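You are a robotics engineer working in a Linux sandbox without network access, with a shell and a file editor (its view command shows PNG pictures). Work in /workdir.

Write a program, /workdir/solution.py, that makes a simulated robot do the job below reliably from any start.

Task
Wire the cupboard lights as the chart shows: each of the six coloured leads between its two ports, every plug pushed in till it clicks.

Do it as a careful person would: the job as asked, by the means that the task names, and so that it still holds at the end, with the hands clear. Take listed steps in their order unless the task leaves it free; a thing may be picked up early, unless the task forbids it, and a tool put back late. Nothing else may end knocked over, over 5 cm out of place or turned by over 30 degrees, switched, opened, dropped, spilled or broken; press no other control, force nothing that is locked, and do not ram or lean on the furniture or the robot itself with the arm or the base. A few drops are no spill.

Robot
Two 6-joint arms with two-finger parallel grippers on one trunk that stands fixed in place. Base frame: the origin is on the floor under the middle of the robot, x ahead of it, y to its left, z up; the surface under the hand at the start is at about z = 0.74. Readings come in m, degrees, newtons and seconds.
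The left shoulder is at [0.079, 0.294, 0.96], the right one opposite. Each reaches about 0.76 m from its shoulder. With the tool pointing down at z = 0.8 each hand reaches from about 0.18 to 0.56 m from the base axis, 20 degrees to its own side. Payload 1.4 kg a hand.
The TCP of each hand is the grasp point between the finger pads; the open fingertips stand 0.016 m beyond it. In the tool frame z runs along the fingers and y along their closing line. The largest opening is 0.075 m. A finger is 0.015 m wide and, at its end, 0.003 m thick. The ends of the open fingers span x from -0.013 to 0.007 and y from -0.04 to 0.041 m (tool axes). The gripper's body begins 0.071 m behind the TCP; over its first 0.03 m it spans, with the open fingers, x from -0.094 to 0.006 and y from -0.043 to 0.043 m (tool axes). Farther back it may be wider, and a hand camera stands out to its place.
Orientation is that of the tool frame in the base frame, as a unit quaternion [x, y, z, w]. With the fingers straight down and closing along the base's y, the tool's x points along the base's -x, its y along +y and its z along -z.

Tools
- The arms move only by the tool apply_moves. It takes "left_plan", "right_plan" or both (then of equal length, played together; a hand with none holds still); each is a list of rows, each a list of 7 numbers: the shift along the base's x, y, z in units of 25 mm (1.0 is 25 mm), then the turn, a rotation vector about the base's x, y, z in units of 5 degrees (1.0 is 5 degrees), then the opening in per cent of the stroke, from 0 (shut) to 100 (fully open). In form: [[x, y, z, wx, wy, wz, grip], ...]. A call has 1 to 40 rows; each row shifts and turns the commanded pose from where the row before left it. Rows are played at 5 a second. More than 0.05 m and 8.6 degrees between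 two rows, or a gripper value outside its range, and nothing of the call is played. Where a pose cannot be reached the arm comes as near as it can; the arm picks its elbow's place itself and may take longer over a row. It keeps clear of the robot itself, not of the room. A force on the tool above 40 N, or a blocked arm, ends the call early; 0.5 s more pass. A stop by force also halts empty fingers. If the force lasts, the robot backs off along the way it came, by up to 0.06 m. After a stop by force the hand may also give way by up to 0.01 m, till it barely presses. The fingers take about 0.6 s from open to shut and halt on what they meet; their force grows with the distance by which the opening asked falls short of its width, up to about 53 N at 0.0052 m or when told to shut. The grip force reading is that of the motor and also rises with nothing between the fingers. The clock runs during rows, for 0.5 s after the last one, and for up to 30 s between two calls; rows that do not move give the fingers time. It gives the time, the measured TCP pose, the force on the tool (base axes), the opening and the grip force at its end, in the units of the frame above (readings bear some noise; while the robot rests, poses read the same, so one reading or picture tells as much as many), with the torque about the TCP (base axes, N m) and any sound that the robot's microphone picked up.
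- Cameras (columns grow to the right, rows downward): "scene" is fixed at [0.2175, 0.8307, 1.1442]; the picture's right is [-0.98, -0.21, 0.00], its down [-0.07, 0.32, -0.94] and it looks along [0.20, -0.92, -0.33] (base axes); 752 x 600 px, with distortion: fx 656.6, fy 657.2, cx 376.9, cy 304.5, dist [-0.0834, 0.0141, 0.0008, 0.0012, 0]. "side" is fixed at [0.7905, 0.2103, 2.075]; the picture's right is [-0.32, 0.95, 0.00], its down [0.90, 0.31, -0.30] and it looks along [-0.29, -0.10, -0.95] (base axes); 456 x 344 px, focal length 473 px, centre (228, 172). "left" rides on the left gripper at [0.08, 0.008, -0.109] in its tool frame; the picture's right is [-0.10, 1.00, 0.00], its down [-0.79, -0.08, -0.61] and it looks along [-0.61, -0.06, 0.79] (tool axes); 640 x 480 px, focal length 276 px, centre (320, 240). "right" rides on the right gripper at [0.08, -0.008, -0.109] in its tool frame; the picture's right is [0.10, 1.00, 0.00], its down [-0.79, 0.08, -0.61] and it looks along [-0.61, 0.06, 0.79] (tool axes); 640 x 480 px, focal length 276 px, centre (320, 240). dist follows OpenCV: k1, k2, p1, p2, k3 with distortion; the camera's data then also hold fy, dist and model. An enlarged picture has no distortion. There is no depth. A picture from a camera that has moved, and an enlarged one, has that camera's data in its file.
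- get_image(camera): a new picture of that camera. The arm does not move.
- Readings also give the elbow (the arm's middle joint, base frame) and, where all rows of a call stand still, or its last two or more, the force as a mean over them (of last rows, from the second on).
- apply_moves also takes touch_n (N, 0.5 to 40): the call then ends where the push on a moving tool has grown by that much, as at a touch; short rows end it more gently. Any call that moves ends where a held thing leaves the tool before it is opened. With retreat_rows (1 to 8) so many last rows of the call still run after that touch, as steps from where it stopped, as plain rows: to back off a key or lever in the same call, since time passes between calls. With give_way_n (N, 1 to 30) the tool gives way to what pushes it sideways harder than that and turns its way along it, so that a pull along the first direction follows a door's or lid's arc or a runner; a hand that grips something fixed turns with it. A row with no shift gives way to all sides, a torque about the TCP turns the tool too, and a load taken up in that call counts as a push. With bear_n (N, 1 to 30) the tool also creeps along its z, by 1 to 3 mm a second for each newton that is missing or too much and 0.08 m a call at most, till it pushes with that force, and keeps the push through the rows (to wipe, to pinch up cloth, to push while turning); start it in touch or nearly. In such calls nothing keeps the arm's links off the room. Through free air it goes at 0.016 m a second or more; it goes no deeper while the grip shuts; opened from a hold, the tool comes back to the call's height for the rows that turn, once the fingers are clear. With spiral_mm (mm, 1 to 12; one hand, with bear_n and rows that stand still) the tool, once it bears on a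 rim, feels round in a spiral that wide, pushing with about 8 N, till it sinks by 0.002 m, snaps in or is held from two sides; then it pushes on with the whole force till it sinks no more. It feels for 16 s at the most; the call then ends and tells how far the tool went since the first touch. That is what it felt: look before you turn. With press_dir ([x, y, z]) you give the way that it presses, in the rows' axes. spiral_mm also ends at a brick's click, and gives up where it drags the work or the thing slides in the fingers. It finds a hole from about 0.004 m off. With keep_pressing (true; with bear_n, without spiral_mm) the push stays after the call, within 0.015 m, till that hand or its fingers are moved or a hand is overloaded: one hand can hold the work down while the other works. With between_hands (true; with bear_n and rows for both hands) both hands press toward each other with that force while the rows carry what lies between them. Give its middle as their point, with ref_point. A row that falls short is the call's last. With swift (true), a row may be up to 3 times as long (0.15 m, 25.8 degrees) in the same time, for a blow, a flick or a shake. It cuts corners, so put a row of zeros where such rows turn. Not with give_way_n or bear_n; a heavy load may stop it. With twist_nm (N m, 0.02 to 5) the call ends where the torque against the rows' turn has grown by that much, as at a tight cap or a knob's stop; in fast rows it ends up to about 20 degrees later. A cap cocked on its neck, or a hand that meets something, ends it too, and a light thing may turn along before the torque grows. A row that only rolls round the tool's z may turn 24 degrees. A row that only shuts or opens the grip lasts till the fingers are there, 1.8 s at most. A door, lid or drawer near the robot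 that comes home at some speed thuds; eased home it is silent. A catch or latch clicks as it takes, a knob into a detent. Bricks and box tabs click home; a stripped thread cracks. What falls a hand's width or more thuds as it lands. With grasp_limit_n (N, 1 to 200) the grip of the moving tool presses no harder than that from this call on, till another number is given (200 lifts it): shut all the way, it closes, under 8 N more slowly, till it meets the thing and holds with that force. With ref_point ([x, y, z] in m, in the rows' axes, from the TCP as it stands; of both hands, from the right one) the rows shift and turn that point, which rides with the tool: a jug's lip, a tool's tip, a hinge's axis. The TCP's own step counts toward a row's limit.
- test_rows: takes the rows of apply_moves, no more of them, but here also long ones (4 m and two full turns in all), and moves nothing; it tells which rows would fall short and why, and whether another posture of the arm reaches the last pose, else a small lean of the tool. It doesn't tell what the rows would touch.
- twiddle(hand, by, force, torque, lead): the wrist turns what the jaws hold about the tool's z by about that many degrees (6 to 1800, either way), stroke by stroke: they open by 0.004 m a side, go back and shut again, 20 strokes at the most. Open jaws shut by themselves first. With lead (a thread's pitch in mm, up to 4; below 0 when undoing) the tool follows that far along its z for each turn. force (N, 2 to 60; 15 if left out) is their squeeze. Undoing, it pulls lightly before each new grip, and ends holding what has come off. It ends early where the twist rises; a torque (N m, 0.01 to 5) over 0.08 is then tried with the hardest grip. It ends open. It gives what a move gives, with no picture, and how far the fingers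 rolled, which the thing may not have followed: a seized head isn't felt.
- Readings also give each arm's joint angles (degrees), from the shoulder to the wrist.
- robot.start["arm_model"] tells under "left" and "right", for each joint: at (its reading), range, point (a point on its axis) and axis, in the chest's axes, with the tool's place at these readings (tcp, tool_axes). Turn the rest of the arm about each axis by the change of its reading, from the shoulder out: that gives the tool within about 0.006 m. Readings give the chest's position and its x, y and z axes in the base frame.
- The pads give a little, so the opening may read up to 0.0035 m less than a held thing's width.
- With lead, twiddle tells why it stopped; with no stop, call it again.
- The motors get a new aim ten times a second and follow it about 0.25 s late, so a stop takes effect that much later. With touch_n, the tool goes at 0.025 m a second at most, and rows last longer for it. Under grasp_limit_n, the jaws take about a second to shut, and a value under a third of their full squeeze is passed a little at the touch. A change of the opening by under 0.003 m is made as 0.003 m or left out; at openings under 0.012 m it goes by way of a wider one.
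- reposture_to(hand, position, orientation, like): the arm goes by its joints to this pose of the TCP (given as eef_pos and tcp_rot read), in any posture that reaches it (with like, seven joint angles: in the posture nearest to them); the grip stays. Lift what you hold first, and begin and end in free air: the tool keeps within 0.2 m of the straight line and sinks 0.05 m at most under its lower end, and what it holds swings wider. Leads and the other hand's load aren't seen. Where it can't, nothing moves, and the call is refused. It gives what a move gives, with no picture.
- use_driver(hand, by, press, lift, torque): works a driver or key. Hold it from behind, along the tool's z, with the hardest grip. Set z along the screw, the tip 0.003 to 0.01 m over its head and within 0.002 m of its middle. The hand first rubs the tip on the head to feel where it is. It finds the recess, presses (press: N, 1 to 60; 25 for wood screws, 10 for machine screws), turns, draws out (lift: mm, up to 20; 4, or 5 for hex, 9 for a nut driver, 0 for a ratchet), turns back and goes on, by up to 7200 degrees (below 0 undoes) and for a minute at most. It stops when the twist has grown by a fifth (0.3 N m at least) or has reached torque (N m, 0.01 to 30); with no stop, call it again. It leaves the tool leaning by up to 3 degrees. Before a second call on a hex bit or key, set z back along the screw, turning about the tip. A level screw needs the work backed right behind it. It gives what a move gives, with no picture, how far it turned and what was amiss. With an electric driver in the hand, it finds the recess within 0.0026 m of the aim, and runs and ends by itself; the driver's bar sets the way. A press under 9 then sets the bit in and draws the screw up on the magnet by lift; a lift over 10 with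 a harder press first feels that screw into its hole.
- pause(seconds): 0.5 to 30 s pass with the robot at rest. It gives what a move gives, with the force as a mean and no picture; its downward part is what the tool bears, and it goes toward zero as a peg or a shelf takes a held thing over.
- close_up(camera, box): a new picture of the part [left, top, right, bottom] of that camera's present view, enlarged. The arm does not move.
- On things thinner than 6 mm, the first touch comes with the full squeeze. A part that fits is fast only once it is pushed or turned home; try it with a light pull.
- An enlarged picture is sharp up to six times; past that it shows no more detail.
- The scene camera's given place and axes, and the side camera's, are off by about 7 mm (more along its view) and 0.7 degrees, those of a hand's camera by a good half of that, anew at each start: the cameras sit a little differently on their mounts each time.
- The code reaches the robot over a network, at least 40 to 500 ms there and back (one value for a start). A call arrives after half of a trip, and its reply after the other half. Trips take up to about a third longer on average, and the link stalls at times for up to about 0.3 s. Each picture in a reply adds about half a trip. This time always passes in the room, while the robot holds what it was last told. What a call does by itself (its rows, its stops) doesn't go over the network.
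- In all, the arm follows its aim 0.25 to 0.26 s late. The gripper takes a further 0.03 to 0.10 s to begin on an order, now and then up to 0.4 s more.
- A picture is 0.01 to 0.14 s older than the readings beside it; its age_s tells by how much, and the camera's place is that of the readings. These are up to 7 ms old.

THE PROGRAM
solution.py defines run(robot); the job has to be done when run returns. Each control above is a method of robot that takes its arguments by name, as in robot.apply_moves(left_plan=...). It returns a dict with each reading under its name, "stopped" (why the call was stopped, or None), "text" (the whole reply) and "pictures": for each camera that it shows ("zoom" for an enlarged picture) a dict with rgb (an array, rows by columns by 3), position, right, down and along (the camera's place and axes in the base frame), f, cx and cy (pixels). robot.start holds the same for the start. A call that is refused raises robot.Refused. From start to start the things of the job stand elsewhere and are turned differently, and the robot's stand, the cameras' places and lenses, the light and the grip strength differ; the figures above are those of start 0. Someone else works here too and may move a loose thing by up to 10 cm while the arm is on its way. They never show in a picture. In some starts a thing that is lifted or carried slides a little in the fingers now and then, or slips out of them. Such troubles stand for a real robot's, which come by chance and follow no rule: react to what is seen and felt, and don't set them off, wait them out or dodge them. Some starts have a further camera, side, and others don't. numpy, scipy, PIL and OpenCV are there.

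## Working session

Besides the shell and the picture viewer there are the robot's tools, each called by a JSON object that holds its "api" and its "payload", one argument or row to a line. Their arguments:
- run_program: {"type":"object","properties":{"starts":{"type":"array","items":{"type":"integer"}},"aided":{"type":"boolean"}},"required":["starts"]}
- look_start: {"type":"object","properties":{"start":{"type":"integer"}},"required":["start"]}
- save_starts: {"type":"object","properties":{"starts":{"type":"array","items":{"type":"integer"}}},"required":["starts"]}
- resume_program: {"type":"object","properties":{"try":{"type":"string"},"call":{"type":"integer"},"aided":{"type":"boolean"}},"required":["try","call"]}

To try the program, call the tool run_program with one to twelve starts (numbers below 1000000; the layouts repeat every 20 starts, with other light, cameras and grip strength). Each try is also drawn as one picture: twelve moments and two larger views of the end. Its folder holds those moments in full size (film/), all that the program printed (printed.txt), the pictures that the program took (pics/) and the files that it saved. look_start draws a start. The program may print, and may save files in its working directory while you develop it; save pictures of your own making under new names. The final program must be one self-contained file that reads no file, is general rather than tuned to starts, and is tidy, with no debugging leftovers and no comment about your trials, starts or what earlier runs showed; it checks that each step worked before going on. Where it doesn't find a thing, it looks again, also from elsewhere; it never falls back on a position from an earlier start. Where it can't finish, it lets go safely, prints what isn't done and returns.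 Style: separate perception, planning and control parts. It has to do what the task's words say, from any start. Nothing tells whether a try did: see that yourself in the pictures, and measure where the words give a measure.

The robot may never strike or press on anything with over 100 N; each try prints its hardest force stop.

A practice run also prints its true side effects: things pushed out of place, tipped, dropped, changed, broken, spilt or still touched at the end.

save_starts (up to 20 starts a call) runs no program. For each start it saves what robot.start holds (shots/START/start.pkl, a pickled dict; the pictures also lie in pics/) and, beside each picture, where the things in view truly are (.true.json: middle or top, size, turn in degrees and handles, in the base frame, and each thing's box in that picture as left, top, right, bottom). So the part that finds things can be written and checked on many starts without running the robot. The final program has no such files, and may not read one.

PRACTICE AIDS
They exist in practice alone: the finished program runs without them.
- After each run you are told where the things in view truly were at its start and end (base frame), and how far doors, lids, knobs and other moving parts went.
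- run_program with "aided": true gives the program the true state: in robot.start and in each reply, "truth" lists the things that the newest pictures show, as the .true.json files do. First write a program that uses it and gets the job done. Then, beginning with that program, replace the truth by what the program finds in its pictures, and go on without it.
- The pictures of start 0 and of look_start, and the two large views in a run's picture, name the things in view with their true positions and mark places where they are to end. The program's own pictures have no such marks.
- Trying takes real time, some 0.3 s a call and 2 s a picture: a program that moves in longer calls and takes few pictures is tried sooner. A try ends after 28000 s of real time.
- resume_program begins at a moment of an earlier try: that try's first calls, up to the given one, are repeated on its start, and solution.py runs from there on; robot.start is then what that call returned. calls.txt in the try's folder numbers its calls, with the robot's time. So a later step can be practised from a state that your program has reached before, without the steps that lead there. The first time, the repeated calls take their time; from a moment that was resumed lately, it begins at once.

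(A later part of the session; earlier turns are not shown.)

{"api": "run_program", "payload": {
  "starts": [0,3,5,6,8,11]
}}

```text
start 0: the program ran to its end; ended at 1529 s after 744 calls; force stops 0; side effects: none; picture: runs/016_start0/film.png
truly, at the start (base frame, m): red lead middle [0.323, 0.278, 0.743]; red plug middle [0.424, 0.331, 0.746], turned -77.0 degrees; red plug middle [0.437, 0.273, 0.746], turned -77.0 degrees; black lead middle [0.36, 0.193, 0.744]; black plug middle [0.471, 0.224, 0.746], turned -88.0 degrees; black plug middle [0.473, 0.164, 0.747], turned -93.0 degrees; blue lead middle [0.35, 0.129, 0.744]; blue plug middle [0.46, 0.086, 0.746], turned -121.0 degrees; blue plug middle [0.42, 0.047, 0.746], turned -123.0 degrees; yellow lead middle [0.328, -0.052, 0.743]; yellow plug middle [0.437, -0.021, 0.746], turned -89.0 degrees; yellow plug middle [0.438, -0.081, 0.746], turned -89.0 degrees; green lead middle [0.263, -0.192, 0.744]; green plug middle [0.349, -0.117, 0.746], turned -64.0 degrees; green plug middle [0.375, -0.172, 0.747], turned -66.0 degrees; purple lead middle [0.298, -0.241, 0.743]
truly, at the end (base frame, m): red lead middle [0.425, 0.212, 0.757]; red plug middle [0.526, 0.255, 0.776], turned -90.0 degrees; red plug middle [0.525, 0.135, 0.776], turned -91.0 degrees; black lead middle [0.452, 0.234, 0.758]; black plug middle [0.527, 0.175, 0.776], turned -91.0 degrees; black plug middle [0.528, 0.335, 0.776], turned -89.0 degrees; blue lead middle [0.447, 0.117, 0.761]; blue plug middle [0.525, 0.095, 0.776], turned -90.0 degrees; blue plug middle [0.526, 0.031, 0.776], turned -92.0 degrees; yellow lead middle [0.425, -0.137, 0.759]; yellow plug middle [0.526, -0.05, 0.776], turned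 -89.0 degrees; yellow plug middle [0.526, -0.226, 0.776], turned -90.0 degrees; green lead middle [0.421, -0.088, 0.758]; green plug middle [0.525, -0.014, 0.776], turned -89.0 degrees; green plug middle [0.526, -0.158, 0.776], turned -90.0 degrees; purple lead middle [0.429, -0.189, 0.76]
All twelve plugs have clicked into their ports.

start 3: the program ran to its end; ended at 1537 s after 704 calls; force stops 0; side effects: none; picture: runs/016_start3/film.png
truly, at the start (base frame, m): red lead middle [0.341, 0.22, 0.743]; red plug middle [0.452, 0.25, 0.746], turned -90.0 degrees; red plug middle [0.451, 0.19, 0.746], turned -90.0 degrees; black lead middle [0.332, 0.135, 0.743]; black plug middle [0.448, 0.148, 0.746], turned -99.0 degrees; black plug middle [0.438, 0.088, 0.746], turned -99.0 degrees; blue lead middle [0.347, -0.025, 0.743]; blue plug middle [0.457, 0.004, 0.746], turned -91.0 degrees; blue plug middle [0.457, -0.056, 0.746], turned -91.0 degrees; yellow lead middle [0.35, -0.137, 0.743]; yellow plug middle [0.455, -0.094, 0.746], turned -83.0 degrees; yellow plug middle [0.462, -0.154, 0.746], turned -83.0 degrees; green lead middle [0.275, -0.257, 0.743]; green plug middle [0.383, -0.223, 0.746], turned -88.0 degrees; green plug middle [0.386, -0.283, 0.746], turned -88.0 degrees; purple lead middle [0.318, -0.45, 0.743]
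truly, at the end (base frame, m): red lead middle [0.421, 0.11, 0.76]; red plug middle [0.526, 0.155, 0.776], turned -90.0 degrees; red plug middle [0.525, 0.036, 0.776], turned -92.0 degrees; black lead middle [0.425, 0.141, 0.759]; black plug middle [0.528, 0.235, 0.776], turned -89.0 degrees; black plug middle [0.528, 0.075, 0.776], turned -90.0 degrees; blue lead middle [0.418, -0.04, 0.759]; blue plug middle [0.526, -0.005, 0.776], turned -89.0 degrees; blue plug middle [0.526, -0.07, 0.776], turned -90.0 degrees; yellow lead middle [0.424, -0.237, 0.759]; yellow plug middle [0.525, -0.15, 0.776], turned -89.0 degrees; yellow plug middle [0.526, -0.326, 0.776], turned -91.0 degrees; green lead middle [0.42, -0.186, 0.758]; green plug middle [0.526, -0.114, 0.776], turned -90.0 degrees; green plug middle [0.524, -0.258, 0.776], turned -91.0 degrees; purple lead middle [0.428, -0.29, 0.76]
All twelve plugs have clicked into their ports.

start 5: the program ran to its end; ended at 1517 s after 763 calls; force stops 1, the hardest at 40 N; side effects: none; picture: runs/016_start5/film.png
truly, at the start (base frame, m): red lead middle [0.332, 0.122, 0.743]; red plug middle [0.429, 0.182, 0.746], turned -74.0 degrees; red plug middle [0.446, 0.124, 0.746], turned -74.0 degrees; black lead middle [0.292, 0.007, 0.745]; black plug middle [0.37, 0.086, 0.746], turned -57.0 degrees; black plug middle [0.403, 0.049, 0.747], turned -63.0 degrees; blue lead middle [0.288, -0.015, 0.744]; blue plug middle [0.401, -0.036, 0.746], turned -115.0 degrees; blue plug middle [0.372, -0.089, 0.746], turned -114.0 degrees; yellow lead middle [0.325, -0.227, 0.743]; yellow plug middle [0.401, -0.142, 0.746], turned -57.0 degrees; yellow plug middle [0.433, -0.192, 0.746], turned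 -57.0 degrees; green lead middle [0.256, -0.33, 0.743]; green plug middle [0.365, -0.296, 0.746], turned -88.0 degrees; green plug middle [0.367, -0.356, 0.746], turned -88.0 degrees; purple lead middle [0.306, -0.503, 0.743]
truly, at the end (base frame, m): red lead middle [0.386, 0.026, 0.762]; red plug middle [0.474, 0.104, 0.776], turned -87.0 degrees; red plug middle [0.475, -0.015, 0.776], turned -91.0 degrees; black lead middle [0.361, 0.034, 0.746]; black plug middle [0.432, 0.098, 0.747], turned -76.0 degrees; black plug middle [0.416, 0.133, 0.747], turned -12.0 degrees; blue lead middle [0.37, -0.072, 0.758]; blue plug middle [0.476, -0.055, 0.776], turned -90.0 degrees; blue plug middle [0.476, -0.12, 0.776], turned -90.0 degrees; yellow lead middle [0.375, -0.286, 0.756]; yellow plug middle [0.475, -0.2, 0.775], turned -90.0 degrees; yellow plug middle [0.474, -0.376, 0.776], turned -90.0 degrees; green lead middle [0.376, -0.254, 0.757]; green plug middle [0.476, -0.164, 0.776], turned -90.0 degrees; green plug middle [0.475, -0.309, 0.776], turned -88.0 degrees; purple lead middle [0.378, -0.341, 0.76]
Not done: the black lead is not plugged into SENSOR OUT.
Not done: the black lead is not plugged into DIMMER SENSOR.

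start 6: the program ran to its end; ended at 1396 s after 690 calls; force stops 0; side effects: none; picture: runs/016_start6/film.png
truly, at the start (base frame, m): red lead middle [0.275, 0.192, 0.743]; red plug middle [0.366, 0.258, 0.746], turned -66.0 degrees; red plug middle [0.386, 0.211, 0.746], turned -68.0 degrees; black lead middle [0.295, 0.15, 0.746]; black plug middle [0.417, 0.123, 0.746], turned -113.0 degrees; black plug middle [0.366, 0.065, 0.746], turned -119.0 degrees; blue lead middle [0.279, 0.016, 0.743]; blue plug middle [0.392, -0.002, 0.746], turned -115.0 degrees; blue plug middle [0.366, -0.057, 0.746], turned -115.0 degrees; yellow lead middle [0.322, -0.137, 0.743]; yellow plug middle [0.432, -0.108, 0.746], turned -91.0 degrees; yellow plug middle [0.431, -0.168, 0.746], turned -90.0 degrees; green lead middle [0.301, -0.273, 0.744]; green plug middle [0.408, -0.215, 0.746], turned -73.0 degrees; green plug middle [0.401, -0.26, 0.747], turned -63.0 degrees; purple lead middle [0.326, -0.354, 0.744]
truly, at the end (base frame, m): red lead middle [0.37, 0.102, 0.759]; red plug middle [0.476, 0.155, 0.776], turned -91.0 degrees; red plug middle [0.476, 0.035, 0.776], turned -90.0 degrees; black lead middle [0.399, 0.122, 0.765]; black plug middle [0.477, 0.235, 0.776], turned -90.0 degrees; black plug middle [0.478, 0.075, 0.776], turned -90.0 degrees; blue lead middle [0.368, -0.04, 0.76]; blue plug middle [0.476, -0.005, 0.776], turned -90.0 degrees; blue plug middle [0.475, -0.07, 0.776], turned -90.0 degrees; yellow lead middle [0.386, -0.212, 0.758]; yellow plug middle [0.476, -0.15, 0.776], turned -90.0 degrees; yellow plug middle [0.475, -0.325, 0.776], turned -93.0 degrees; green lead middle [0.378, -0.194, 0.756]; green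 plug middle [0.476, -0.114, 0.776], turned -89.0 degrees; green plug middle [0.475, -0.258, 0.776], turned -89.0 degrees; purple lead middle [0.381, -0.281, 0.763]
All twelve plugs have clicked into their ports.

start 8: the program ran to its end; ended at 1186 s after 512 calls; force stops 0; side effects: none; picture: runs/016_start8/film.png
truly, at the start (base frame, m): red lead middle [0.288, 0.278, 0.743]; red plug middle [0.401, 0.269, 0.746], turned -110.0 degrees; red plug middle [0.381, 0.213, 0.746], turned -110.0 degrees; black lead middle [0.314, 0.041, 0.743]; black plug middle [0.397, 0.1, 0.746], turned -51.0 degrees; black plug middle [0.435, 0.053, 0.746], turned -51.0 degrees; blue lead middle [0.274, -0.025, 0.743]; blue plug middle [0.384, 0.006, 0.746], turned -90.0 degrees; blue plug middle [0.384, -0.054, 0.746], turned -90.0 degrees; yellow lead middle [0.25, -0.179, 0.744]; yellow plug middle [0.345, -0.116, 0.746], turned -72.0 degrees; yellow plug middle [0.364, -0.173, 0.747], turned -72.0 degrees; green lead middle [0.336, -0.182, 0.743]; green plug middle [0.447, -0.155, 0.746], turned -92.0 degrees; green plug middle [0.445, -0.215, 0.746], turned -92.0 degrees; purple lead middle [0.308, -0.404, 0.743]
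truly, at the end (base frame, m): red lead middle [0.369, 0.097, 0.759]; red plug middle [0.476, 0.155, 0.776], turned -90.0 degrees; red plug middle [0.475, 0.035, 0.776], turned -90.0 degrees; black lead middle [0.376, 0.17, 0.758]; black plug middle [0.477, 0.235, 0.776], turned -89.0 degrees; black plug middle [0.478, 0.075, 0.776], turned -90.0 degrees; blue lead middle [0.368, -0.039, 0.759]; blue plug middle [0.476, -0.005, 0.776], turned -90.0 degrees; blue plug middle [0.476, -0.07, 0.776], turned -90.0 degrees; yellow lead middle [0.374, -0.238, 0.759]; yellow plug middle [0.476, -0.15, 0.776], turned -90.0 degrees; yellow plug middle [0.476, -0.326, 0.776], turned -91.0 degrees; green lead middle [0.371, -0.186, 0.758]; green plug middle [0.476, -0.114, 0.776], turned -90.0 degrees; green plug middle [0.475, -0.258, 0.776], turned -91.0 degrees; purple lead middle [0.378, -0.289, 0.76]
All twelve plugs have clicked into their ports.

start 11: the program ran to its end; ended at 1860 s after 897 calls; force stops 1, the hardest at 41 N; side effects: none; picture: runs/016_start11/film.png
truly, at the start (base frame, m): red lead middle [0.329, 0.395, 0.743]; red plug middle [0.44, 0.37, 0.746], turned -118.0 degrees; red plug middle [0.412, 0.317, 0.746], turned -118.0 degrees; black lead middle [0.299, 0.154, 0.743]; black plug middle [0.388, 0.229, 0.746], turned -64.0 degrees; black plug middle [0.413, 0.175, 0.746], turned -67.0 degrees; blue lead middle [0.297, 0.097, 0.745]; blue plug middle [0.416, 0.102, 0.746], turned -98.0 degrees; blue plug middle [0.395, 0.053, 0.746], turned -97.0 degrees; yellow lead middle [0.333, -0.095, 0.743]; yellow plug middle [0.42, -0.022, 0.746], turned -65.0 degrees; yellow plug middle [0.445, -0.076, 0.746],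 turned -65.0 degrees; green lead middle [0.295, -0.234, 0.743]; green plug middle [0.38, -0.158, 0.746], turned -67.0 degrees; green plug middle [0.406, -0.212, 0.746], turned -63.0 degrees; purple lead middle [0.264, -0.279, 0.745]
truly, at the end (base frame, m): red lead middle [0.398, 0.178, 0.761]; red plug middle [0.475, 0.255, 0.776], turned -89.0 degrees; red plug middle [0.476, 0.135, 0.776], turned -91.0 degrees; black lead middle [0.373, 0.253, 0.759]; black plug middle [0.478, 0.335, 0.776], turned -90.0 degrees; black plug middle [0.478, 0.175, 0.776], turned -90.0 degrees; blue lead middle [0.368, 0.062, 0.758]; blue plug middle [0.476, 0.095, 0.776], turned -90.0 degrees; blue plug middle [0.475, 0.03, 0.776], turned -90.0 degrees; yellow lead middle [0.376, -0.12, 0.76]; yellow plug middle [0.476, -0.05, 0.776], turned -90.0 degrees; yellow plug middle [0.475, -0.226, 0.775], turned -92.0 degrees; green lead middle [0.372, -0.095, 0.759]; green plug middle [0.476, -0.014, 0.776], turned -89.0 degrees; green plug middle [0.476, -0.158, 0.776], turned -91.0 degrees; purple lead middle [0.378, -0.191, 0.762]
All twelve plugs have clicked into their ports.
```

```bash
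cd /workdir && python summ.py 016_start0 016_start3 016_start5 | cut -c1-260
```

```text
== 016_start0
[21] CAL finger seat [1.7 -1.1 -7.6] hand [1. 0.7 -5.8] board [0.5442 0.3406 0.738 0.0078] offs [0. 0.5 0.1 -2.7 -0.7 2.1]
[44] CAL finger seat [-0.6 0.6 -5.5] hand [2.6 -1.4 -5.] board [0.5491 0.3295 0.7366 -0.0116] offs [-0. 0.3 0.4 -3.3 -1.3 -1.2]
[50] right green -189,-450,27 cost 0.06 z1.1 ->6 <plain> |f0.3,0.2 p-0.4 s1.0 m[6.3 -1.1 0.] 5.9 5.8 6.1 6.6 6.6 7.4 7.7 10.7 OK31
[81] right green -138,-508,-57 cost 0.00 z0.9 ->9 <lean> |f0.3,0.2 p-0.6 s1.0 m[5.4 -1.1 0.] 6.9 7. 8.1 9.5 11.9 OK22
[108] right yellow -99,-413,1 cost 0.00 z0.7 ->10 <sway> |f-0.2,0.3 p-0. s1.0 m[5.2 -1.6 0.6] 5.3 5.8 6.9 9.2 11.3 OK22
[137] DRAG right yellow at [-82.3 -382. 2.3] yaw 42 open 14.6 to [-175. -421.6 2.4] yaw 12 z1.7 gap0.0012 <gap 0.0012>
[150] right yellow -107,-388,43 cost 0.01 z0.9 ->7 <plain> |f-0.2,0.4 p0.3 s1.0 m[7.2 -2. 0.6] 6.9 7.1 7.9 8. 8.4 10.2 12.5 OK28
[179] left blue -118,-290,-34 cost 0.16 z1.5 ->5 <lean> |f0.1,0.3 p-1.1 s1.0 m[5.7 0.7 0.2] 6.2 7.1 7.6 9.1 11.6 OK22
[208] left blue -41,-242,-23 cost 0.22 z0.6 ->4 <sway> |f0.4,-0.2 p-1.1 s1.0 m[3.7 1. 0.9] 2.9 3.5 3.9 4.6 5.1 5.6 6. 8.2 pull3 pull6 pull10 pull14 pull18 
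   !! [242] SETBACK blue the blue plug sticks in DIMMER OUT
[242] ANEW blue 4
[244] CHECK 4 {2, 3} z0.3 pull3 pull6 pull10 pull14 pull18 
   !! [260] SETBACK blue the blue plug sticks in DIMMER OUT
[260] ANEW blue 4
[262] CHECK 4 {2, 3} z0.3 pull3 pull6 pull10 pull14 pull18 
   !! [277] SETBACK blue the blue plug sticks in DIMMER OUT
[277] ANEW blue 4
[279] CHECK 4 {1, 2, 3} z-0.2 pull3 pull6 pull10 pull14 pull18 
   !! [295] SETBACK blue the blue plug sticks in DIMMER OUT
[295] ANEW blue 4
[297] CHECK 4 {1, 2, 3} z0.8 pull3 pull6 pull10 pull14 pull18 
   !! [313] SETBACK blue the blue plug sticks in DIMMER OUT
[313] ANEW blue 4
[315] CHECK 4 {2, 3} z0.1 pull3 pull6 pull10 pull14 pull18 
   !! [330] SETBACK blue the blue plug sticks in DIMMER OUT
[334] right purple -133,-610,-34 cost 0.05 z0. ->8 <plain> |f-0.4,0.1 p0.7 s1.0 m[4.9 -0.5 0.5] 3.9 5.3 5.9 8.4 10.4 OK22
[363] right purple -159,-651,-79 cost 0.05 z0.5 ->11 <lean> |f-0.8,-0. p-1.1 s1.0 m[3.7 -1. 0.4] 5.2 5.6 6.1 6.7 7.4 10.8 OK25
[393] left red -102,-63,12 cost 0.00 z-0.3 ->3 <sway> |f0.8,-0.9 p0.2 s1.0 m[4.1 1.6 0.9] 3.4 3.8 5.1 5.5 5.7 6.7 10.2 OK28
[423] left red -111,-8,54 cost 0.01 z0.3 ->1 <plain> |f1.4,-0.8 p0.6 s1.0 m[3.7 1.6 0.3] 3.7 4.3 4.6 6. 6.7 6.9 7.6 11. OK31
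[453] left black -94,-125,40 cost 0.08 z0.4 ->2 <lean> |f0.5,0.5 p0.8 s1.0 m[2.9 0.3 1.3] 6.2 7.7 8.2 8.5 11.1 OK22 
   !! [483] SETBACK black no black plug is to be seen
 <lost from top> <lost from hover>
[490] DRAG left black at [-91.1 -217.5 2.9] yaw 20 open 19.0 to [-101.7 -115.3 2.9] yaw 80 z0.2 gap0.0026 <gap 0.0026> <lost from hover>
[506] DRAG left black at [-64.5 -148.7 2.4] yaw -14 open 14.6 to [-123.2 -110.1 2.4] yaw -3 z14.2 gap0.0144 
   !! [514] SETBACK black the fingers have met something on the way down
[519] DRAG left black at [-76.4 -125.6 2.9] yaw 55 open 23.7 to [-103.6 -43.5 2.9] yaw 80 z1.1 gap0.0019 <gap 0.0019>
[534] DRAG left black at [-97.7 -46.2 1.5] yaw 71 open 23.7 to [-97. 2.8 1.5] yaw 0 z0.8 <gap 0.0118>
[547] left black -111,-33,60 cost 0.26 z-0.2 ->0 <sway> |f0.,-0.1 p0.7 s1.0 m[4. -0.3 0.9] 5. 7.9 8.7 9.2 9.8 13.7 OK25
[573] ANEW blue 4 z-1. pull3 pull6 pull10 pull14 pull18 
   !! [590] SETBACK blue the blue plug sticks in DIMMER OUT
[590] ANEW blue 4 z0. pull3 pull6 pull10 pull14 pull18 
   !! [606] SETBACK blue the blue plug sticks in DIMMER OUT
[606] ANEW blue 4 z-0.8 pull3 pull6 pull10 pull14 pull18 
   !! [622] SETBACK blue the blue plug sticks in DIMMER OUT
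[622] ANEW blue 4 z-0.8 pull3 pull6 pull10 pull14 pull18 
   !! [638] SETBACK blue the blue plug sticks in DIMMER OUT
[638] ANEW blue 4 z-0.9 pull3 pull6 pull10 pull14 pull18 
   !! [655] SETBACK blue the blue plug sticks in DIMMER OUT
[655] ANEW blue 4 z0.2 pull3 pull6 pull10 pull14 pull18 
   !! [671] SETBACK blue the blue plug sticks in DIMMER OUT
[671] ANEW blue 4 z0.4 pull3 pull6 pull10 pull14 pull18 
   !! [688] SETBACK blue the blue plug sticks in DIMMER OUT
[688] ANEW blue 4
[690] CHECK 4 {4}
[695] DRAG left blue at [-36. -244.5 7.9] yaw -21 open 23.7 to [-113. -238.3 7.9] yaw -0 z0.7 <gap 0.0118>
[707] left blue -53,-262,-33 cost 0.23 z1. ->4 <plain> |f-0.1,0.3 p-1.3 s1.0 m[4.3 1.1 0.] 3.6 4.1 4.5 4.8 5.4 6.2 6.5 9.9 OK31
[744] END cpu 34 time 1528.9
== 016_start3
[21] CAL finger seat [3. 1.9 -1.3] hand [0.8 -0.4 -5.9] board [0.5407 0.2375 0.7387 0.0095] offs [0. -0. 0.6 -2.5 -1.2 -2.7]
[44] CAL finger seat [2.3 0.1 2.1] hand [-0.3 0.5 -4.8] board [0.5306 0.2464 0.7375 0.0144] offs [0. 0.6 0.3 1.8 3. -0.5]
[49] left black -94,-86,-8 cost 0.08 z1.1 ->0 <plain> |f0.,1.5 p0.6 s1.0 m[1.8 -0.5 -0.8] 1.1 0.6 1.1 <lean> |f0.5,1.3 p0.1 s1.0 m[7.2 -0.4 2.6] 10.4 14.5 OK13
[87] left black -99,-145,-39 cost 0.12 z2. ->2 <sway> |f1.,2.1 p0. s1.0 m[4.5 0.9 2.2] 6.9 9.3 9.6 13.2 OK19
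[116] right green -155,-456,2 cost 0.08 z0.8 ->6 <plain> |f0.9,0.3 p-0. s1.0 m[5.5 -2.1 0.8] 5.5 5.1 6.1 7.1 8.6 9.1 10.9 OK28
[146] right green -140,-516,-61 cost 0.00 z0.5 ->9 <lean> |f0.5,-0.1 p-1.1 s1.0 m[5.9 -1.1 0.6] 8.2 10.4 OK13
[170] right yellow -75,-388,7 cost 0.00 z0.3 ->10 <sway> |f0.2,0.2 p-0.3 s1.0 m[3.2 -0.6 1.] 3.3 3.5 4. 5. 5.7 6.2 6.4 6.8 pull3 pull6 <plain> |f0.,0.2 p-0.3 s1.0 m[3.6 0.4 1.2] 3.4 3.7 4.3 5.5 6. 6.2 6.6 7.1 pull3 <lean> |f0.1,0.2 p-0.2 s1.0 m[4.1 -1. 1.1] 5.
[242] DRAG right yellow at [-85.7 -382.1 2.] yaw 38 open 14.6 to [-156.8 -417.5 2.4] yaw 12 z1.5 gap0.0017 <gap 0.0017>
[256] right yellow -103,-394,39 cost 0.00 z0.6 ->7 <sway> |f0.9,0.8 p0.6 s1.0 m[4.1 0.6 3.3] 3.6 3.3 6.5 7.5 8.4 8.6 11.8 OK28
[284] right blue -79,-289,1 cost 0.24 z2.1 ->5 <plain> |f0.3,1.1 p-0.5 s1.0 m[5.3 -0.8 0.8] 4.5 4.5 6.3 7.8 9.1 10.9 OK25
[316] right blue -77,-230,13 cost 0.29 z2.3 ->4 <lean> |f0.4,2. p-1.4 s1.0 m[5.8 -2.2 1.1] 6.5 10.4 OK13
[343] left red -88,-47,-1 cost 0.00 z1.2 ->3 <sway> |f1.,1.1 p-0.3 s1.0 m[4.7 1.7 1.7] 5. 5. 6.1 6.6 6.1 9.4 OK25
[373] DRAG left red at [-78.3 9.9 2.8] yaw 44 open 19.0 to [-124. 10.1 2.9] yaw 0 z1.3 <gap 0.0119>
[387] left red -91,32,50 cost 0.00 z1.4 ->1 <plain> |f1.7,1. p-0.5 s1.0 m[4.6 1.3 1.5] 3.5 3.8 5.3 5.4 5.6 7. 7.1 8.2 pull3 pull6 pull10 pull14 pull18 
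   !! [423] SETBACK red the red plug sticks in DRIVER OUT
[423] ANEW red 1 z-0. pull3 pull6 pull10 pull14 pull18 
   !! [441] SETBACK red the red plug sticks in DRIVER OUT
[441] ANEW red 1 z-0.2 pull3 pull6 pull10 pull14 pull18 
   !! [458] SETBACK red the red plug sticks in DRIVER OUT
[458] ANEW red 1 z-1.5 pull3 pull6 pull10 pull14 pull18 
   !! [475] SETBACK red the red plug sticks in DRIVER OUT
[475] ANEW red 1 z1.9 pull3 pull6 pull10 pull14 pull18 
   !! [493] SETBACK red the red plug sticks in DRIVER OUT
[497] right purple -125,-620,19 cost 0.07 z0.6 ->8 <lean> |f0.4,0.2 p-0.1 s1.0 m[4.9 -1.3 1.] 7.2 10.5 OK13
[522] right purple -103,-650,-63 cost 0.04 z0.1 ->11 <sway> |f0.1,-0.1 p-0.7 s1.0 m[2.8 0.6 0.9] 2.9 3.3 4.4 4.4 4.6 5.6 6.1 6.2 pull3 pull6 pull10 pull14 pull18 
   !! [557] SETBACK purple the purple plug sticks in SPOT C
[557] ANEW purple 11
[559] CHECK 11 {11}
[564] DRAG right purple at [-31.3 -608.5 7.9] yaw -39 open 23.7 to [-113. -631. 7.9] yaw -0 z0.9 <gap 0.0116>
[578] right purple -101,-632,-54 cost 0.03 z1.1 ->11 <plain> |f-0.1,0.5 p-0.1 s1.0 m[3.3 1. 1.4] 3.2 3.8 3.9 5.1 5.1 5.6 5.9 6.1 pull3 pull6 pull10 pull14 pull18 
   !! [614] SETBACK purple the purple plug sticks in SPOT C
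[614] ANEW purple 11 z-1. pull3 pull6 pull10 pull14 pull18 
   !! [631] SETBACK purple the purple plug sticks in SPOT C
[631] ANEW purple 11 z0.8 pull3 pull6 ->11 <lean> |f-0.5,0.1 p-0.7 s1.0 m[3.1 0. 1.] 4.7 5.2 5.8 6.4 7.6 10.2 OK25
[661] ANEW red 1 z0. pull3 pull6 pull10 ->1 <sway> |f1.7,0.5 p-1.6 s1.0 m[2.7 -0.9 1.5] 3.4 3.4 4.2 5.4 5.9 6.2 8.2 10.2 OK31
[704] END cpu 28 time 1537.3
== 016_start5
[21] CAL finger seat [-6.8 1.5 9.3] hand [1.1 -0.6 -4.8] board [0.4996 0.1822 0.7396 -0.001] offs [0. 0. 0.1 -2.7 0.5 -0.8]
[44] CAL finger seat [0.8 0.7 -2.2] hand [1.4 1.9 -5.2] board [0.4829 0.1829 0.7383 -0.0071] offs [-0. 0.7 0.1 0.7 -1.3 -0.3]
[52] DRAG left black at [-138.2 -162.4 2.3] yaw 33 open 14.6 to [-158.4 -47.3 2.3] yaw 6 z2.6 gap0.0027 <gap 0.0027>
[66] right green -124,-479,2 cost 0.07 z-0.1 ->6 <plain> |f0.2,-0.2 p-0.6 s1.0 m[3.9 -0.6 0.8] 3.5 3.8 4.4 5.6 5.8 5.9 8.3 10.2 OK31
[97] right green -119,-540,-39 cost 0.01 z-0.1 ->9 <lean> |f1.,-0.1 p-0.8 s1.0 m[4.4 -0.2 1.] 6.2 7. 9.3 10.9 OK19
[123] right yellow -64,-309,31 cost 0.00 z1.1 ->7 <sway> |f1.1,0.3 p-1. s1.0 m[2.7 -0.3 1.2] 2.4 2.5 2.9 3.8 4.4 5.1 5.5 *STOP 
   !! [151] SETBACK yellow stopped in row 12 (right hand): the arm was blocked; the commanded pose is now the measured one
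[151] ANEW yellow 7
[153] CHECK 7 {8, 4, 5} z1.4 pull3 pull6 pull10 pull14 pull18 
   !! [169] SETBACK yellow the yellow plug sticks in SPLITTER B
[169] ANEW yellow 7
[171] CHECK 7 {8, 4, 5} z-0.2 pull3 pull6 pull10 pull14 pull18 
   !! [187] SETBACK yellow the yellow plug sticks in SPLITTER B
[187] ANEW yellow 7
[189] CHECK 7 {8, 4, 5} z0.9 pull3 pull6 ->7 <plain> |f-0.3,0.2 p-1. s1.0 m[3.1 -0.6 1.2] 2.5 3.2 3.6 3.9 4.6 7.3 9.6 OK28
[224] DRAG right yellow at [-65. -394.4 2.2] yaw 42 open 14.6 to [-137.8 -451.6 2.4] yaw 12 z5.5 gap0.0144 
   !! [232] SETBACK yellow the fingers have met something on the way down
[237] DRAG right yellow at [-66.6 -402.3 2.] yaw 41 open 14.6 to [-147. -441.3 2.3] yaw 12 z0.6 gap0.0019 <gap 0.0019>
[250] right blue -117,-272,-30 cost 0.16 z1. ->5 <lean> |f1.2,1. p-0.7 s1.0 m[4.2 -1.2 -0.5] 6.2 7.4 9.9 OK16
[276] right blue -29,-214,-16 cost 0.25 z1.3 ->4 <sway> |f1.3,1.1 p-1.5 s1.0 m[3.3 -1.3 1.1] 2.2 2.6 3.4 4. 4.3 4.7 5.3 9.3 OK31
[312] DRAG left red at [-85.6 -17.3 2.4] yaw -0 open 14.6 to [-123.4 -17.9 2.5] yaw 0 z-0.8 gap0.0051 <gap 0.0051>
[326] left red -52,-27,-3 along -9 open 21 cost 0.04 z-0.7 ->3 <plain> |f1.2,0.7 p2.6 s0.8 m[-2.1 -0.3 -20.] -2.9 -3.6 -3.5 *STOP 
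   !! [355] SETBACK red stopped in row 4 (left hand): the force on the tool passed its limit at 40 N (the readings are from after the st
[355] ANEW red 3
[358] CHECK 3 {1, 2, 3}
[363] left red -61,-29,3 along -11 open 21 cost 0.33 z11.7 gap0.0213 
   !! [373] SETBACK red the fingers have met something on the way down
[377] left red -61,-5,-9 along -11 open 21 cost 0.06 z0.5 ->1 <lean> |f0.7,0.2 p0.7 s1.0 m[4.9 1. 3.6] 5.9 6.3 6.9 7.4 8.1 8.9 9.9 OK28
[408] left red -62,-34,43 cost 0.00 z0.8 ->3 <sway> |f1.1,0.4 p0.2 s1.0 m[5.7 2. 1.5] 4.7 5. 5.6 6.7 7.5 10.1 OK25
[439] right black -130,-141,38 cost 0.20 
   !! [441] SETBACK black the black plug is not where it was
 <lost from hover>
[448] DRAG right black at [-187.3 -182. 1.] yaw 40 open 14.6 to [-153.7 -213. 1.] yaw 15 z2.7 gap0.0029 <gap 0.0029>
[464] left black -144,-234,-106 cost 0.01 <lost from hover> 
   !! [466] SETBACK black the black plug is not where it was
[470] right black -144,-207,90 along -11 open 26 cost 0.12 <lost from hover> 
   !! [472] SETBACK black the black plug is not where it was
 <lost from top>
[477] left black -145,-234,-106 cost 0.03 <lost from hover> 
   !! [479] SETBACK black the black plug is not where it was
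[483] right purple -92,-619,23 cost 0.08 z0.5 ->8 <plain> |f1.,0.5 p-0.6 s1.0 m[3.5 -1.2 0.8] 3.2 3.5 3.7 4.1 4.8 5.4 6.3 7.4 pull3 pull6 <lean> |f1.,0.4 p0.2 s1.0 m[5. -1.2 1.] 6. 7. 7.8 7.9 8.4 10.2 11.5 OK28
[533] right purple -77,-631,-52 cost 0.02 z0.4 ->11 <sway> |f-0.2,0.7 p-0.8 s1.0 m[3. -0.1 0.9] 2.6 2.6 3.7 4.6 4.6 5. 5.4 5.7 pull3 pull6 <plain> |f-0.1,0.6 p-1.1 s1.0 m[3.6 1.3 0.8] 2.9 3.1 3.5 3.9 4.7 5.3 5.8 6. pull3 pull6 <lean> |f-0.1,0.7 p-1.5 s1.0 m[3.
[606] DRAG right yellow at [-85.9 -463.9 7.8] yaw -11 open 23.7 to [-97. -552.5 7.9] yaw 0 z2.2 <gap 0.0118>
[619] right yellow -82,-546,-37 cost 0.00 z1.2 ->10 <sway> |f-0.1,0.2 p-1.1 s1.0 m[3.8 0.9 1.3] 3.7 4.1 4.8 5.9 6.4 9. OK25 <lost from hover>
[653] DRAG left black at [-121.2 -150.7 2.9] yaw 57 open 23.7 to [-97. -67.4 2.9] yaw -0 z2.8 <gap 0.0118>
[666] left black -101,-88,43 cost 0.24 <lost from hover> 
   !! [668] SETBACK black the black plug is not where it was
 <lost from top>
[671] left black -92,-73,50 cost 0.03 <lost from hover> 
   !! [673] SETBACK black the black plug is not where it was
[676] left black -102,-89,45 cost 0.22 <lost from hover> 
   !! [678] SETBACK black the black plug is not where it was
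[682] right black -103,-119,67 along -11 open 26 cost 0.54 <lost from hover> 
   !! [684] SETBACK black the black plug is not where it was
 <lost from hover>
[690] DRAG left black at [-92.8 -79.6 2.9] yaw 43 open 23.7 to [-112. -70. 2.9] yaw -0 z1. gap0.0029 <gap 0.0029> <lost from hover>
[704] DRAG left black at [-106.4 -81.3 2.9] yaw 46 open 23.7 to [-97. -117. 2.9] yaw -0 z1.4 gap0.003 <gap 0.003>
[717] left black -116,-139,28 cost 0.07 
   !! [719] SETBACK black the black plug is not where it was
[723] right black -109,-128,40 cost 0.22 <lost from hover> 
   !! [725] SETBACK black the black plug is not where it was
 <lost from top> <lost from hover>
[731] DRAG left black at [-96.9 -118.9 2.9] yaw 40 open 23.7 to [-97. -94. 2.9] yaw 0 z2.3 gap0.003 <gap 0.003>
[745] left black -108,-110,37 cost 0.22 <lost from hover> 
   !! [747] SETBACK black the black plug is not where it was
 
   !! [753] SETBACK black no black plug is to be seen
[755] CHECK 1 {0, 2}
[758] CHECK 4 {2}
[763] END cpu 49 time 1516.7
```

```bash
cd /workdir && python summ.py 016_start6 016_start8 016_start11 | cut -c1-260
```

```text
== 016_start6
[21] CAL finger seat [-0.7 -3.1 -1.1] hand [1. -0.4 -5.6] board [0.4859 0.2381 0.7388 0.0079] offs [-0. 0.4 0.2 -0.9 -1. -0.1]
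[44] CAL finger seat [1. 6.1 -0.9] hand [2.9 -0.1 -4.9] board [0.4881 0.2391 0.7375 -0.0007] offs [-0. 0.5 0.2 -0.9 0.6 -3.4]
 <lost from top>
[50] left black -125,-168,-29 cost 0.03 z0.4 ->2 <plain> |f-1.2,0.5 p-0.1 s1.0 m[5.7 1.4 0.6] 5.6 5.4 8.4 10. 10.6 10.4 10.4 14.3 OK31
[80] left black -48,-100,3 cost 0.06 z1.4 ->0 <lean> |f-0.7,0.2 p0.6 s1.0 m[3.2 0.1 1.2] 6.2 7.7 8.2 8.9 10.1 11.8 OK25
[110] right yellow -57,-401,1 cost 0.00 z0.5 ->10 <sway> |f-0.2,0.4 p0.1 s1.0 m[4.4 -0.1 0.7] 4.2 5.1 5.8 6. 6.4 6.9 8.2 *STOP 
   !! [137] SETBACK yellow stopped in row 13 (right hand): the arm was blocked; the commanded pose is now the measured one
[137] ANEW yellow 10
[139] CHECK 10 {8, 9, 11} z1.7 pull3 pull6 pull10 pull14 pull18 
   !! [155] SETBACK yellow the yellow plug sticks in SPOT B
[155] ANEW yellow 10
[157] CHECK 10 {8, 9, 11} z2.3 pull3 pull6 pull10 pull14 pull18 
   !! [173] SETBACK yellow the yellow plug sticks in SPOT B
[173] ANEW yellow 10
[175] CHECK 10 {8, 9, 11} z1.8 pull3 pull6 pull10 pull14 pull18 
   !! [191] SETBACK yellow the yellow plug sticks in SPOT B
[191] ANEW yellow 10
[193] CHECK 10 {8, 9, 11} z0.7 pull3 pull6 pull10 pull14 pull18 
   !! [209] SETBACK yellow the yellow plug sticks in SPOT B
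[209] ANEW yellow 10
[211] CHECK 10 {8, 9, 11} z0.4 pull3 *pop pull6 ->10 <plain> |f0.2,0.2 p-0.8 s1.0 m[2.9 1.2 1.2] 2.7 3.4 3.8 5.4 8.5 OK22
[241] right yellow -58,-358,47 cost 0.00 z1. ->7 <lean> |f0.5,0.3 p-0.3 s1.0 m[3.8 -1.8 0.9] 5.4 6.6 7.2 7.3 10.7 OK22
[268] right blue -121,-291,-26 cost 0.18 z2.1 ->5 <sway> |f0.1,1.1 p-0.4 s1.0 m[6.8 -1. 1.3] 7. 7.1 7.7 9.6 12. OK22
[298] right blue -66,-221,22 cost 0.18 z2.5 ->4 <plain> |f0.2,1.8 p-0.5 s1.0 m[6. -2.1 0.9] 5.8 6.3 7.2 8.4 11.8 OK22
[327] left red -103,-25,22 cost 0.03 z0.1 ->3 <lean> |f-0.5,0.8 p0. s0.4 m[-30.6 31.1 -4.8] -35.6 -38.7 -39.2 <sway> |f1.,0.4 p0.3 s1.0 m[-28.9 31.4 -5.3] -31.9 -35.6 -39.7 <plain> |f1.1,0.3 p0.4 s1.0 m[-24.2 27.3 -4.2] -27.3 -29.8 -33.5 
   !! [384] SETBACK red the red plug does not go into DIMMER IN
[384] ANEW red 3
[386] CHECK 3 {1, 3, 6}
[389] left red -84,-82,11 along -6 open 26 cost 0.78 z11.6 gap0.0264 
   !! [399] SETBACK red the fingers have met something on the way down
[402] left red -84,-82,11 cost 0.99 z11. gap0.0257 
   !! [412] SETBACK red the fingers have met something on the way down
[416] left red -122,19,32 cost 0.00 z-0.1 ->1 <lean> |f0.2,0.5 p0.4 s1.0 m[1.8 -2. 1.] 3.6 5. 6.2 8.8 OK19
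[446] DRAG left red at [-65.2 -101.8 2.3] yaw 19 open 14.6 to [-123.4 -134.2 2.4] yaw 0 z6. gap0.0146 
   !! [454] SETBACK red the fingers have met something on the way down
[459] DRAG left red at [-64.2 -102.5 2.2] yaw 19 open 14.6 to [-123.4 -134.6 2.4] yaw 0 z1. gap0.0019 <gap 0.0019>
[474] right green -81,-449,18 cost 0.00 z0.1 ->6 <sway> |f0.2,0.1 p1. s1.0 m[4.7 -1.9 0.5] 4.8 4.9 5.3 6.5 7. 7.9 11. OK28
[506] DRAG right green at [-31.7 -504.5 2.9] yaw 1 open 23.7 to [-98. -487.6 2.9] yaw 0 z0.1 <gap 0.0121>
[519] right green -72,-510,-9 cost 0.02 z1.8 ->9 <plain> |f0.7,0.4 p2.3 s1.0 m[4.2 -0.1 1.4] 4.5 4.9 5.7 6.3 6.3 8.2 10.6 OK28
[549] right purple -46,-616,-55 along -6 open 26 cost 0.17 z0.3 ->8 <lean> |f0.5,0.5 p0.6 s1.0 m[3.5 -0.9 0.7] 4.6 6.1 7. 10.5 OK19
[576] right purple -97,-625,-52 cost 0.07 z0.1 ->11 <sway> |f-0.1,0.1 p-0.2 s1.0 m[2.8 0.5 0.8] 2.8 3. 3.6 4.2 4.7 5.3 5.8 *STOP 
   !! [603] SETBACK purple stopped in row 13 (right hand): the arm was blocked; the commanded pose is now the measured one
[603] ANEW purple 11 z4.3 pull3 ->11 <plain> |f-0.3,0.7 p0.1 s1.0 m[3.2 0. 0.9] 2.4 3.2 4.3 5. 5.8 6.5 10. OK28
[639] DRAG left red at [-79.1 -158.3 2.9] yaw -28 open 23.7 to [-105. -203.7 2.9] yaw 0 z4.4 <gap 0.0118>
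[653] left red -101,-198,-42 along -6 open 21 cost 0.80 z2.4 ->3 <lean> |f0.8,-0.2 p-0.7 s1.0 m[5. -0.9 0.4] 5.5 5.7 6.4 6.7 7.5 10.9 OK25
[690] END cpu 32 time 1396.2
== 016_start8
[21] CAL finger seat [-5.1 2.1 6.5] hand [0.1 -1.1 -5.9] board [0.4884 0.2363 0.7389 0.0024] offs [-0. 0.2 0.4 -1. 0.3 4.6]
[44] CAL finger seat [-4.1 -0.3 -4.7] hand [0.9 0. -6.2] board [0.4805 0.2382 0.7367 -0.0023] offs [-0. 0.5 0.8 0.7 0.5 -2.2]
 <lost from top>
[49] left black -105,-148,30 cost 0.00 z2.1 ->0 <plain> |f0.8,2.3 p0.2 s1.0 m[1.2 0.2 -0.5] 0.4 0.2 0.5 <lean> |f0.8,2.3 p-0. s1.0 m[5.8 -0.7 2.] 8.9 13. OK13
[88] left black -82,-146,-36 cost 0.00 <lost from hover> 
   !! [90] SETBACK black the black plug is not where it was
 <lost from top>
[93] left black -64,-153,-30 cost 0.03 z1.8 ->2 <sway> |f0.7,1.3 p0.4 s1.0 m[6. 1.6 1.5] 6.7 8.2 8.8 10.2 10.7 10.9 11.2 14.4 OK31
[126] right green -43,-450,-2 cost 0.07 z0.6 ->9 <plain> |f0.6,0.3 p0.3 s1.0 m[4.1 -1.1 0.6] 3.8 4.9 5.1 6.5 6.8 7.3 7.8 8. <lean> |f0.9,0.2 p0.7 s1.0 m[5.3 -0.7 0.6] 7.1 7.6 7.7 9. 12.1 OK22
[171] right green -39,-388,6 cost 0.08 z0.8 ->6 <sway> |f0.4,0.4 p0.8 s1.0 m[5.4 -1.3 0.8] 4.5 4.9 5.9 6.4 7.1 7. 7.1 7.5 pull3 <plain> |f-0.3,0.7 p1.8 s1.0 m[6.1 -1.8 0.7] 5.1 5.3 6.1 7.2 7.2 7.9 8.2 11.9 OK31
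[221] right yellow -124,-411,21 cost 0.00 z1.5 ->10 <lean> |f0.8,1.2 p0.2 s1.0 m[4.7 -0.8 1.4] 6.2 7.6 8.5 11.7 OK19
[248] right yellow -140,-353,48 along -9 open 21 cost 0.01 z1.8 ->7 <sway> |f-0.2,1.3 p-0.8 s1.0 m[4.1 -1.2 1.5] 3.8 4.2 4.4 5.3 6. 6.3 6.8 7.1 pull3 <plain> |f-0.1,1.3 p-0.7 s1.0 m[4.3 -1.6 1.4] 3.2 3.5 3.3 4.1 5.5 6.3 6.5 6.9 pull3 <lean> |f0.5,1. p-0.8 s1.0
[316] right blue -104,-289,1 cost 0.29 z2.6 ->5 <sway> |f-0.,1.6 p0.3 s1.0 m[7.2 -1.3 0.8] 5.9 6.2 7.3 7.7 11.5 OK22
[346] right blue -84,-211,33 cost 0.15 z3.2 ->4 <plain> |f0.4,2. p-1.2 s1.0 m[5.7 -1.6 0.9] 4.8 5.1 6.2 6.4 7.6 8.5 11.1 OK28
[376] left red -106,-24,-19 cost 0.04 z1.7 ->3 <lean> |f0.8,0.9 p-1.3 s1.0 m[5.6 0.9 1.4] 6.5 10.1 OK13
[404] DRAG left red at [-98.6 -28.6 2.5] yaw 42 open 14.6 to [-165. -103.1 2.3] yaw 31 z2.1 gap0.0016 <gap 0.0016>
[417] left red -80,-40,42 cost 0.00 z1.3 ->1 <sway> |f1.4,1.6 p3.6 s1.0 m[5. 0.8 1.2] 4.6 5. 6. 7.1 7.3 8.8 11.3 OK28
[448] right purple -69,-612,-3 cost 0.15 z0.4 ->8 <plain> |f0.4,0.1 p0.3 s1.0 m[5. -2. 1.] 5. 5.5 5.7 6.3 6.5 6.8 8.3 11.9 OK31
[477] right purple -76,-640,-53 cost 0.07 z1.2 ->11 <lean> |f1.4,1.2 p-0.9 s1.0 m[2.3 -0.5 1.7] 3.7 4.4 4.9 5.6 5.9 8.7 OK25
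[512] END cpu 24 time 1185.8
== 016_start11
[21] CAL finger seat [0.5 -2. -1.3] hand [2.1 0.6 -6.8] board [0.4587 0.3455 0.7379 0.0133] offs [-0.1 1.1 0.6 3.3 -2.8 1.6]
[44] CAL finger seat [-6.2 -2.5 2.8] hand [3.5 0.3 -6.] board [0.4891 0.3329 0.737 -0.0028] offs [-0. 0.2 0.7 -1.7 -0.3 1.5]
[49] left black -116,-109,32 cost 0.02 z0.2 ->0 <plain> |f-0.4,0.3 p0.1 s1.0 m[4.9 0.6 0.5] 4.4 5.4 7.9 9.5 9.6 10.2 10.7 12.8 pull3 pull6 pull10 pull14 pull18 
   !! [85] SETBACK black the black plug sticks in SENSOR OUT
[89] right yellow -42,-410,25 cost 0.00 z1.8 ->10 <lean> |f0.8,1. p-0.3 s1.0 m[4.3 -0.4 1.2] 6.4 7.1 7.6 8.2 9.8 11.8 OK25
[119] right yellow -65,-357,44 cost 0.00 z2.3 ->7 <sway> |f0.6,1.1 p-1.4 s1.0 m[5.9 -1.4 1.] 5.3 5.4 6. 6.4 7.1 7.8 10.9 OK28
[151] left blue -93,-283,-6 cost 0.21 z0.6 ->5 <plain> |f0.2,0.2 p0.2 s1.0 m[4.7 1.7 1.] 4.9 5. 6. 6.7 7.1 9.3 10.9 OK28
[182] DRAG left blue at [-90.4 -231.9 2.3] yaw 17 open 14.6 to [-138.5 -266.1 2.4] yaw 0 z0.8 gap0.0011 <gap 0.0011>
[195] left blue -78,-218,42 cost 0.26 z0.5 ->4 <lean> |f-0.4,0.1 p-0.5 s1.0 m[4.9 2.3 0.3] 5.5 6.5 6.9 10.5 OK19
[222] left red -49,35,-28 cost 0.00 z-0.9 ->1 <sway> |f1.7,-1.2 p0.4 s1.0 m[4.5 0.5 -0.2] 4.6 4.6 5.4 6. 6.5 7.5 8.7 11.9 OK31
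[254] DRAG left red at [-60.5 -30.5 2.9] yaw 42 open 23.7 to [-113. -67.9 2.9] yaw 0 z0.4 <gap 0.0121>
[266] left red -88,-53,63 cost 0.00 z1.2 ->3 <plain> |f-0.2,-0.4 p-1.2 s1.0 m[2.5 2.1 0.2] 2. 2.3 3.3 3.9 4.6 5.1 5.4 5.6 pull3 pull6 pull10 pull14 pull18 
   !! [301] SETBACK red the red plug sticks in DIMMER IN
[301] ANEW red 3
[303] CHECK 3 {2, 6} z-0.6 pull3 pull6 ->3 <lean> |f0.2,-0.4 p-0.8 s1.0 m[2.8 1.8 0.4] 3.2 3.6 4.5 4.9 5.5 6.4 9.4 OK28
[330] ANEW black 0
[332] CHECK 0 {2} z1.4 pull3 pull6 pull10 pull14 pull18 
   !! [348] SETBACK black the black plug sticks in SENSOR OUT
[348] ANEW black 0
[350] CHECK 0 {0, 2}
[355] left black -32,4,39 along -11 open 26 cost 0.10 z0.3 ->0 <sway> |f0.5,2.5 p3.3 s0.8 m[-8.6 1. 1.1] -9.1 -9.1 -9.1 <plain> |f0.,2.6 p3.7 s0.8 m[-8.7 -0.7 1.2] -9.6 -9.4 -9.4 <lean> |f0.3,2.7 p3.2 s0.8 m[-8.4 -0.1 1.4] -8.9 -9.1 -9.1 
   !! [410] SETBACK black the black plug does not go into SENSOR OUT
[410] ANEW black 0
[412] CHECK 0 {0, 2}
[418] left black -93,-245,-55 along -6 open 21 cost 0.23 z7.8 gap0.0211 
   !! [428] SETBACK black the fingers have met something on the way down
[436] DRAG left black at [-33.4 -4.7 2.9] yaw 30 open 23.7 to [-113. 1.5 2.9] yaw 0 z0.2 <gap 0.0121>
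[451] left black -101,2,32 cost 0.12 z1.1 ->0 <sway> |f-0.3,0.2 p-0.3 s1.0 m[4.2 -0.4 0.7] 3.9 4.5 7.5 8.5 9. 9.8 9.9 *STOP 
   !! [480] SETBACK black stopped in row 12 (left hand): the arm was blocked; the commanded pose is now the measured one
[484] right green -108,-491,22 cost 0.05 z1.7 ->6 <plain> |f-0.1,0.7 p-0.4 s1.0 m[6.9 -2. 0.8] 6.3 6.8 6.9 7.2 8.3 11.6 OK25 <lost from hover>
[522] DRAG right green at [-185.8 -462.5 2.4] yaw -48 open 14.6 to [-158.8 -472.6 2.4] yaw -20 z4.5 gap0.0013 <gap 0.0013> <lost from hover>
[542] DRAG left green at [-175.1 -463.6 2.4] yaw -54 open 14.6 to [-188.8 -406.3 2.4] yaw -60 z3.1 gap0.0029 <gap 0.0026> 
   !! [557] SETBACK green the green plug can be neither taken nor dragged
[562] DRAG right green at [-40. -534.1 7.9] yaw -26 open 23.7 to [-83. -480.9 7.9] yaw -0 *STOP z29.6 gap0.024 
   !! [568] SETBACK green stopped in row 6 (right hand): the force on the tool passed its limit at 41 N (the readings are from after the
[572] right purple -120,-639,-38 cost 0.07 z1.7 ->8 <lean> |f2.,2. p1. s1.0 m[5.8 -1.3 1.2] 6.5 9. OK13
[597] right purple -127,-653,-71 cost 0.05 z1.5 ->11 <sway> |f2.,1. p-0. s1.0 m[5.2 -0.7 1.6] 5. 5. 5.9 6.9 7.5 7.7 10.3 *STOP 
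   !! [625] SETBACK purple stopped in row 12 (right hand): the arm was blocked; the commanded pose is now the measured one
[625] ANEW purple 11
[627] CHECK 11 {9} z3.5 pull3 *pop pull6 ->11 <plain> |f1.2,1.2 p1.6 s1.0 m[2. -0.6 1.6] 1.8 2.7 3.7 4.6 5. 8.5 OK25
[661] DRAG right green at [-47.8 -529.6 2.9] yaw -26 open 19.0 to [-109. -477.7 2.9] yaw -0 z1. <gap 0.0114>
[674] right green -35,-511,-13 cost 0.05 z0.3 ->9 <lean> |f1.1,0.2 p0.7 s1.0 m[3.4 -1. 1.5] 4.8 5.8 6.7 6.8 7.4 11. OK25
[699] ANEW black 0
[702] CHECK 0 {2} z3.5 pull3 pull6 pull10 pull14 pull18 
   !! [718] SETBACK black the black plug sticks in SENSOR OUT
[718] ANEW black 0
[720] CHECK 0 {0, 2} <lost from top>
[726] left black -29,-9,20 cost 0.60 z0.1 ->0 <sway> |f-0.7,-0.4 p0.6 s1.0 m[4.4 0.4 0.8] 4.8 7.1 8.5 9.3 9.6 11.2 14.1 OK28
[759] left black -128,-208,-66 cost 0.01 <lost from hover> 
   !! [761] SETBACK black the black plug is not where it was
[764] left black -126,-205,-62 cost 0.00 <lost from hover> 
   !! [766] SETBACK black the black plug is not where it was
[771] DRAG left black at [-127.8 -199.4 2.9] yaw -58 open 23.7 to [-113. -161.2 2.9] yaw 0 z1.9 gap0.0013 <gap 0.0013>
[786] DRAG left black at [-90. -198.8 7.9] yaw -62 open 23.7 to [-90. -139.6 7.9] yaw -0 z3.2 <gap 0.0117>
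[802] DRAG left black at [-95.8 -142.2 7.9] yaw -57 open 23.7 to [-150. -157.2 7.9] yaw -80 z-0.2 <gap 0.0121> <lost from top>
[816] left black -156,-141,-70 cost 0.02 <lost from hover> 
   !! [818] SETBACK black the black plug is not where it was
[823] DRAG left black at [-157.6 -139.2 2.5] yaw -60 open 14.6 to [-134.9 -86.8 2.4] yaw -33 z1. gap0.0013 <gap 0.0013> <lost from top>
[836] left black -112,-100,-40 cost 0.00 <lost from hover> 
   !! [838] SETBACK black the black plug is not where it was
[841] left black -102,-115,-48 cost 0.21 z0.1 ->2 <plain> |f-0.6,0. p-1.2 s1.0 m[4.7 0.3 0.3] 3.9 5. 5.2 7.5 9. 9.5 10.3 10.5 pull3 <lean> |f-1.,0.1 p-0.8 s1.0 m[5.2 0.4 0.3] 8. 8.9 9.4 9.9 10.4 14.4 OK25
[897] END cpu 49 time 1860.2
```

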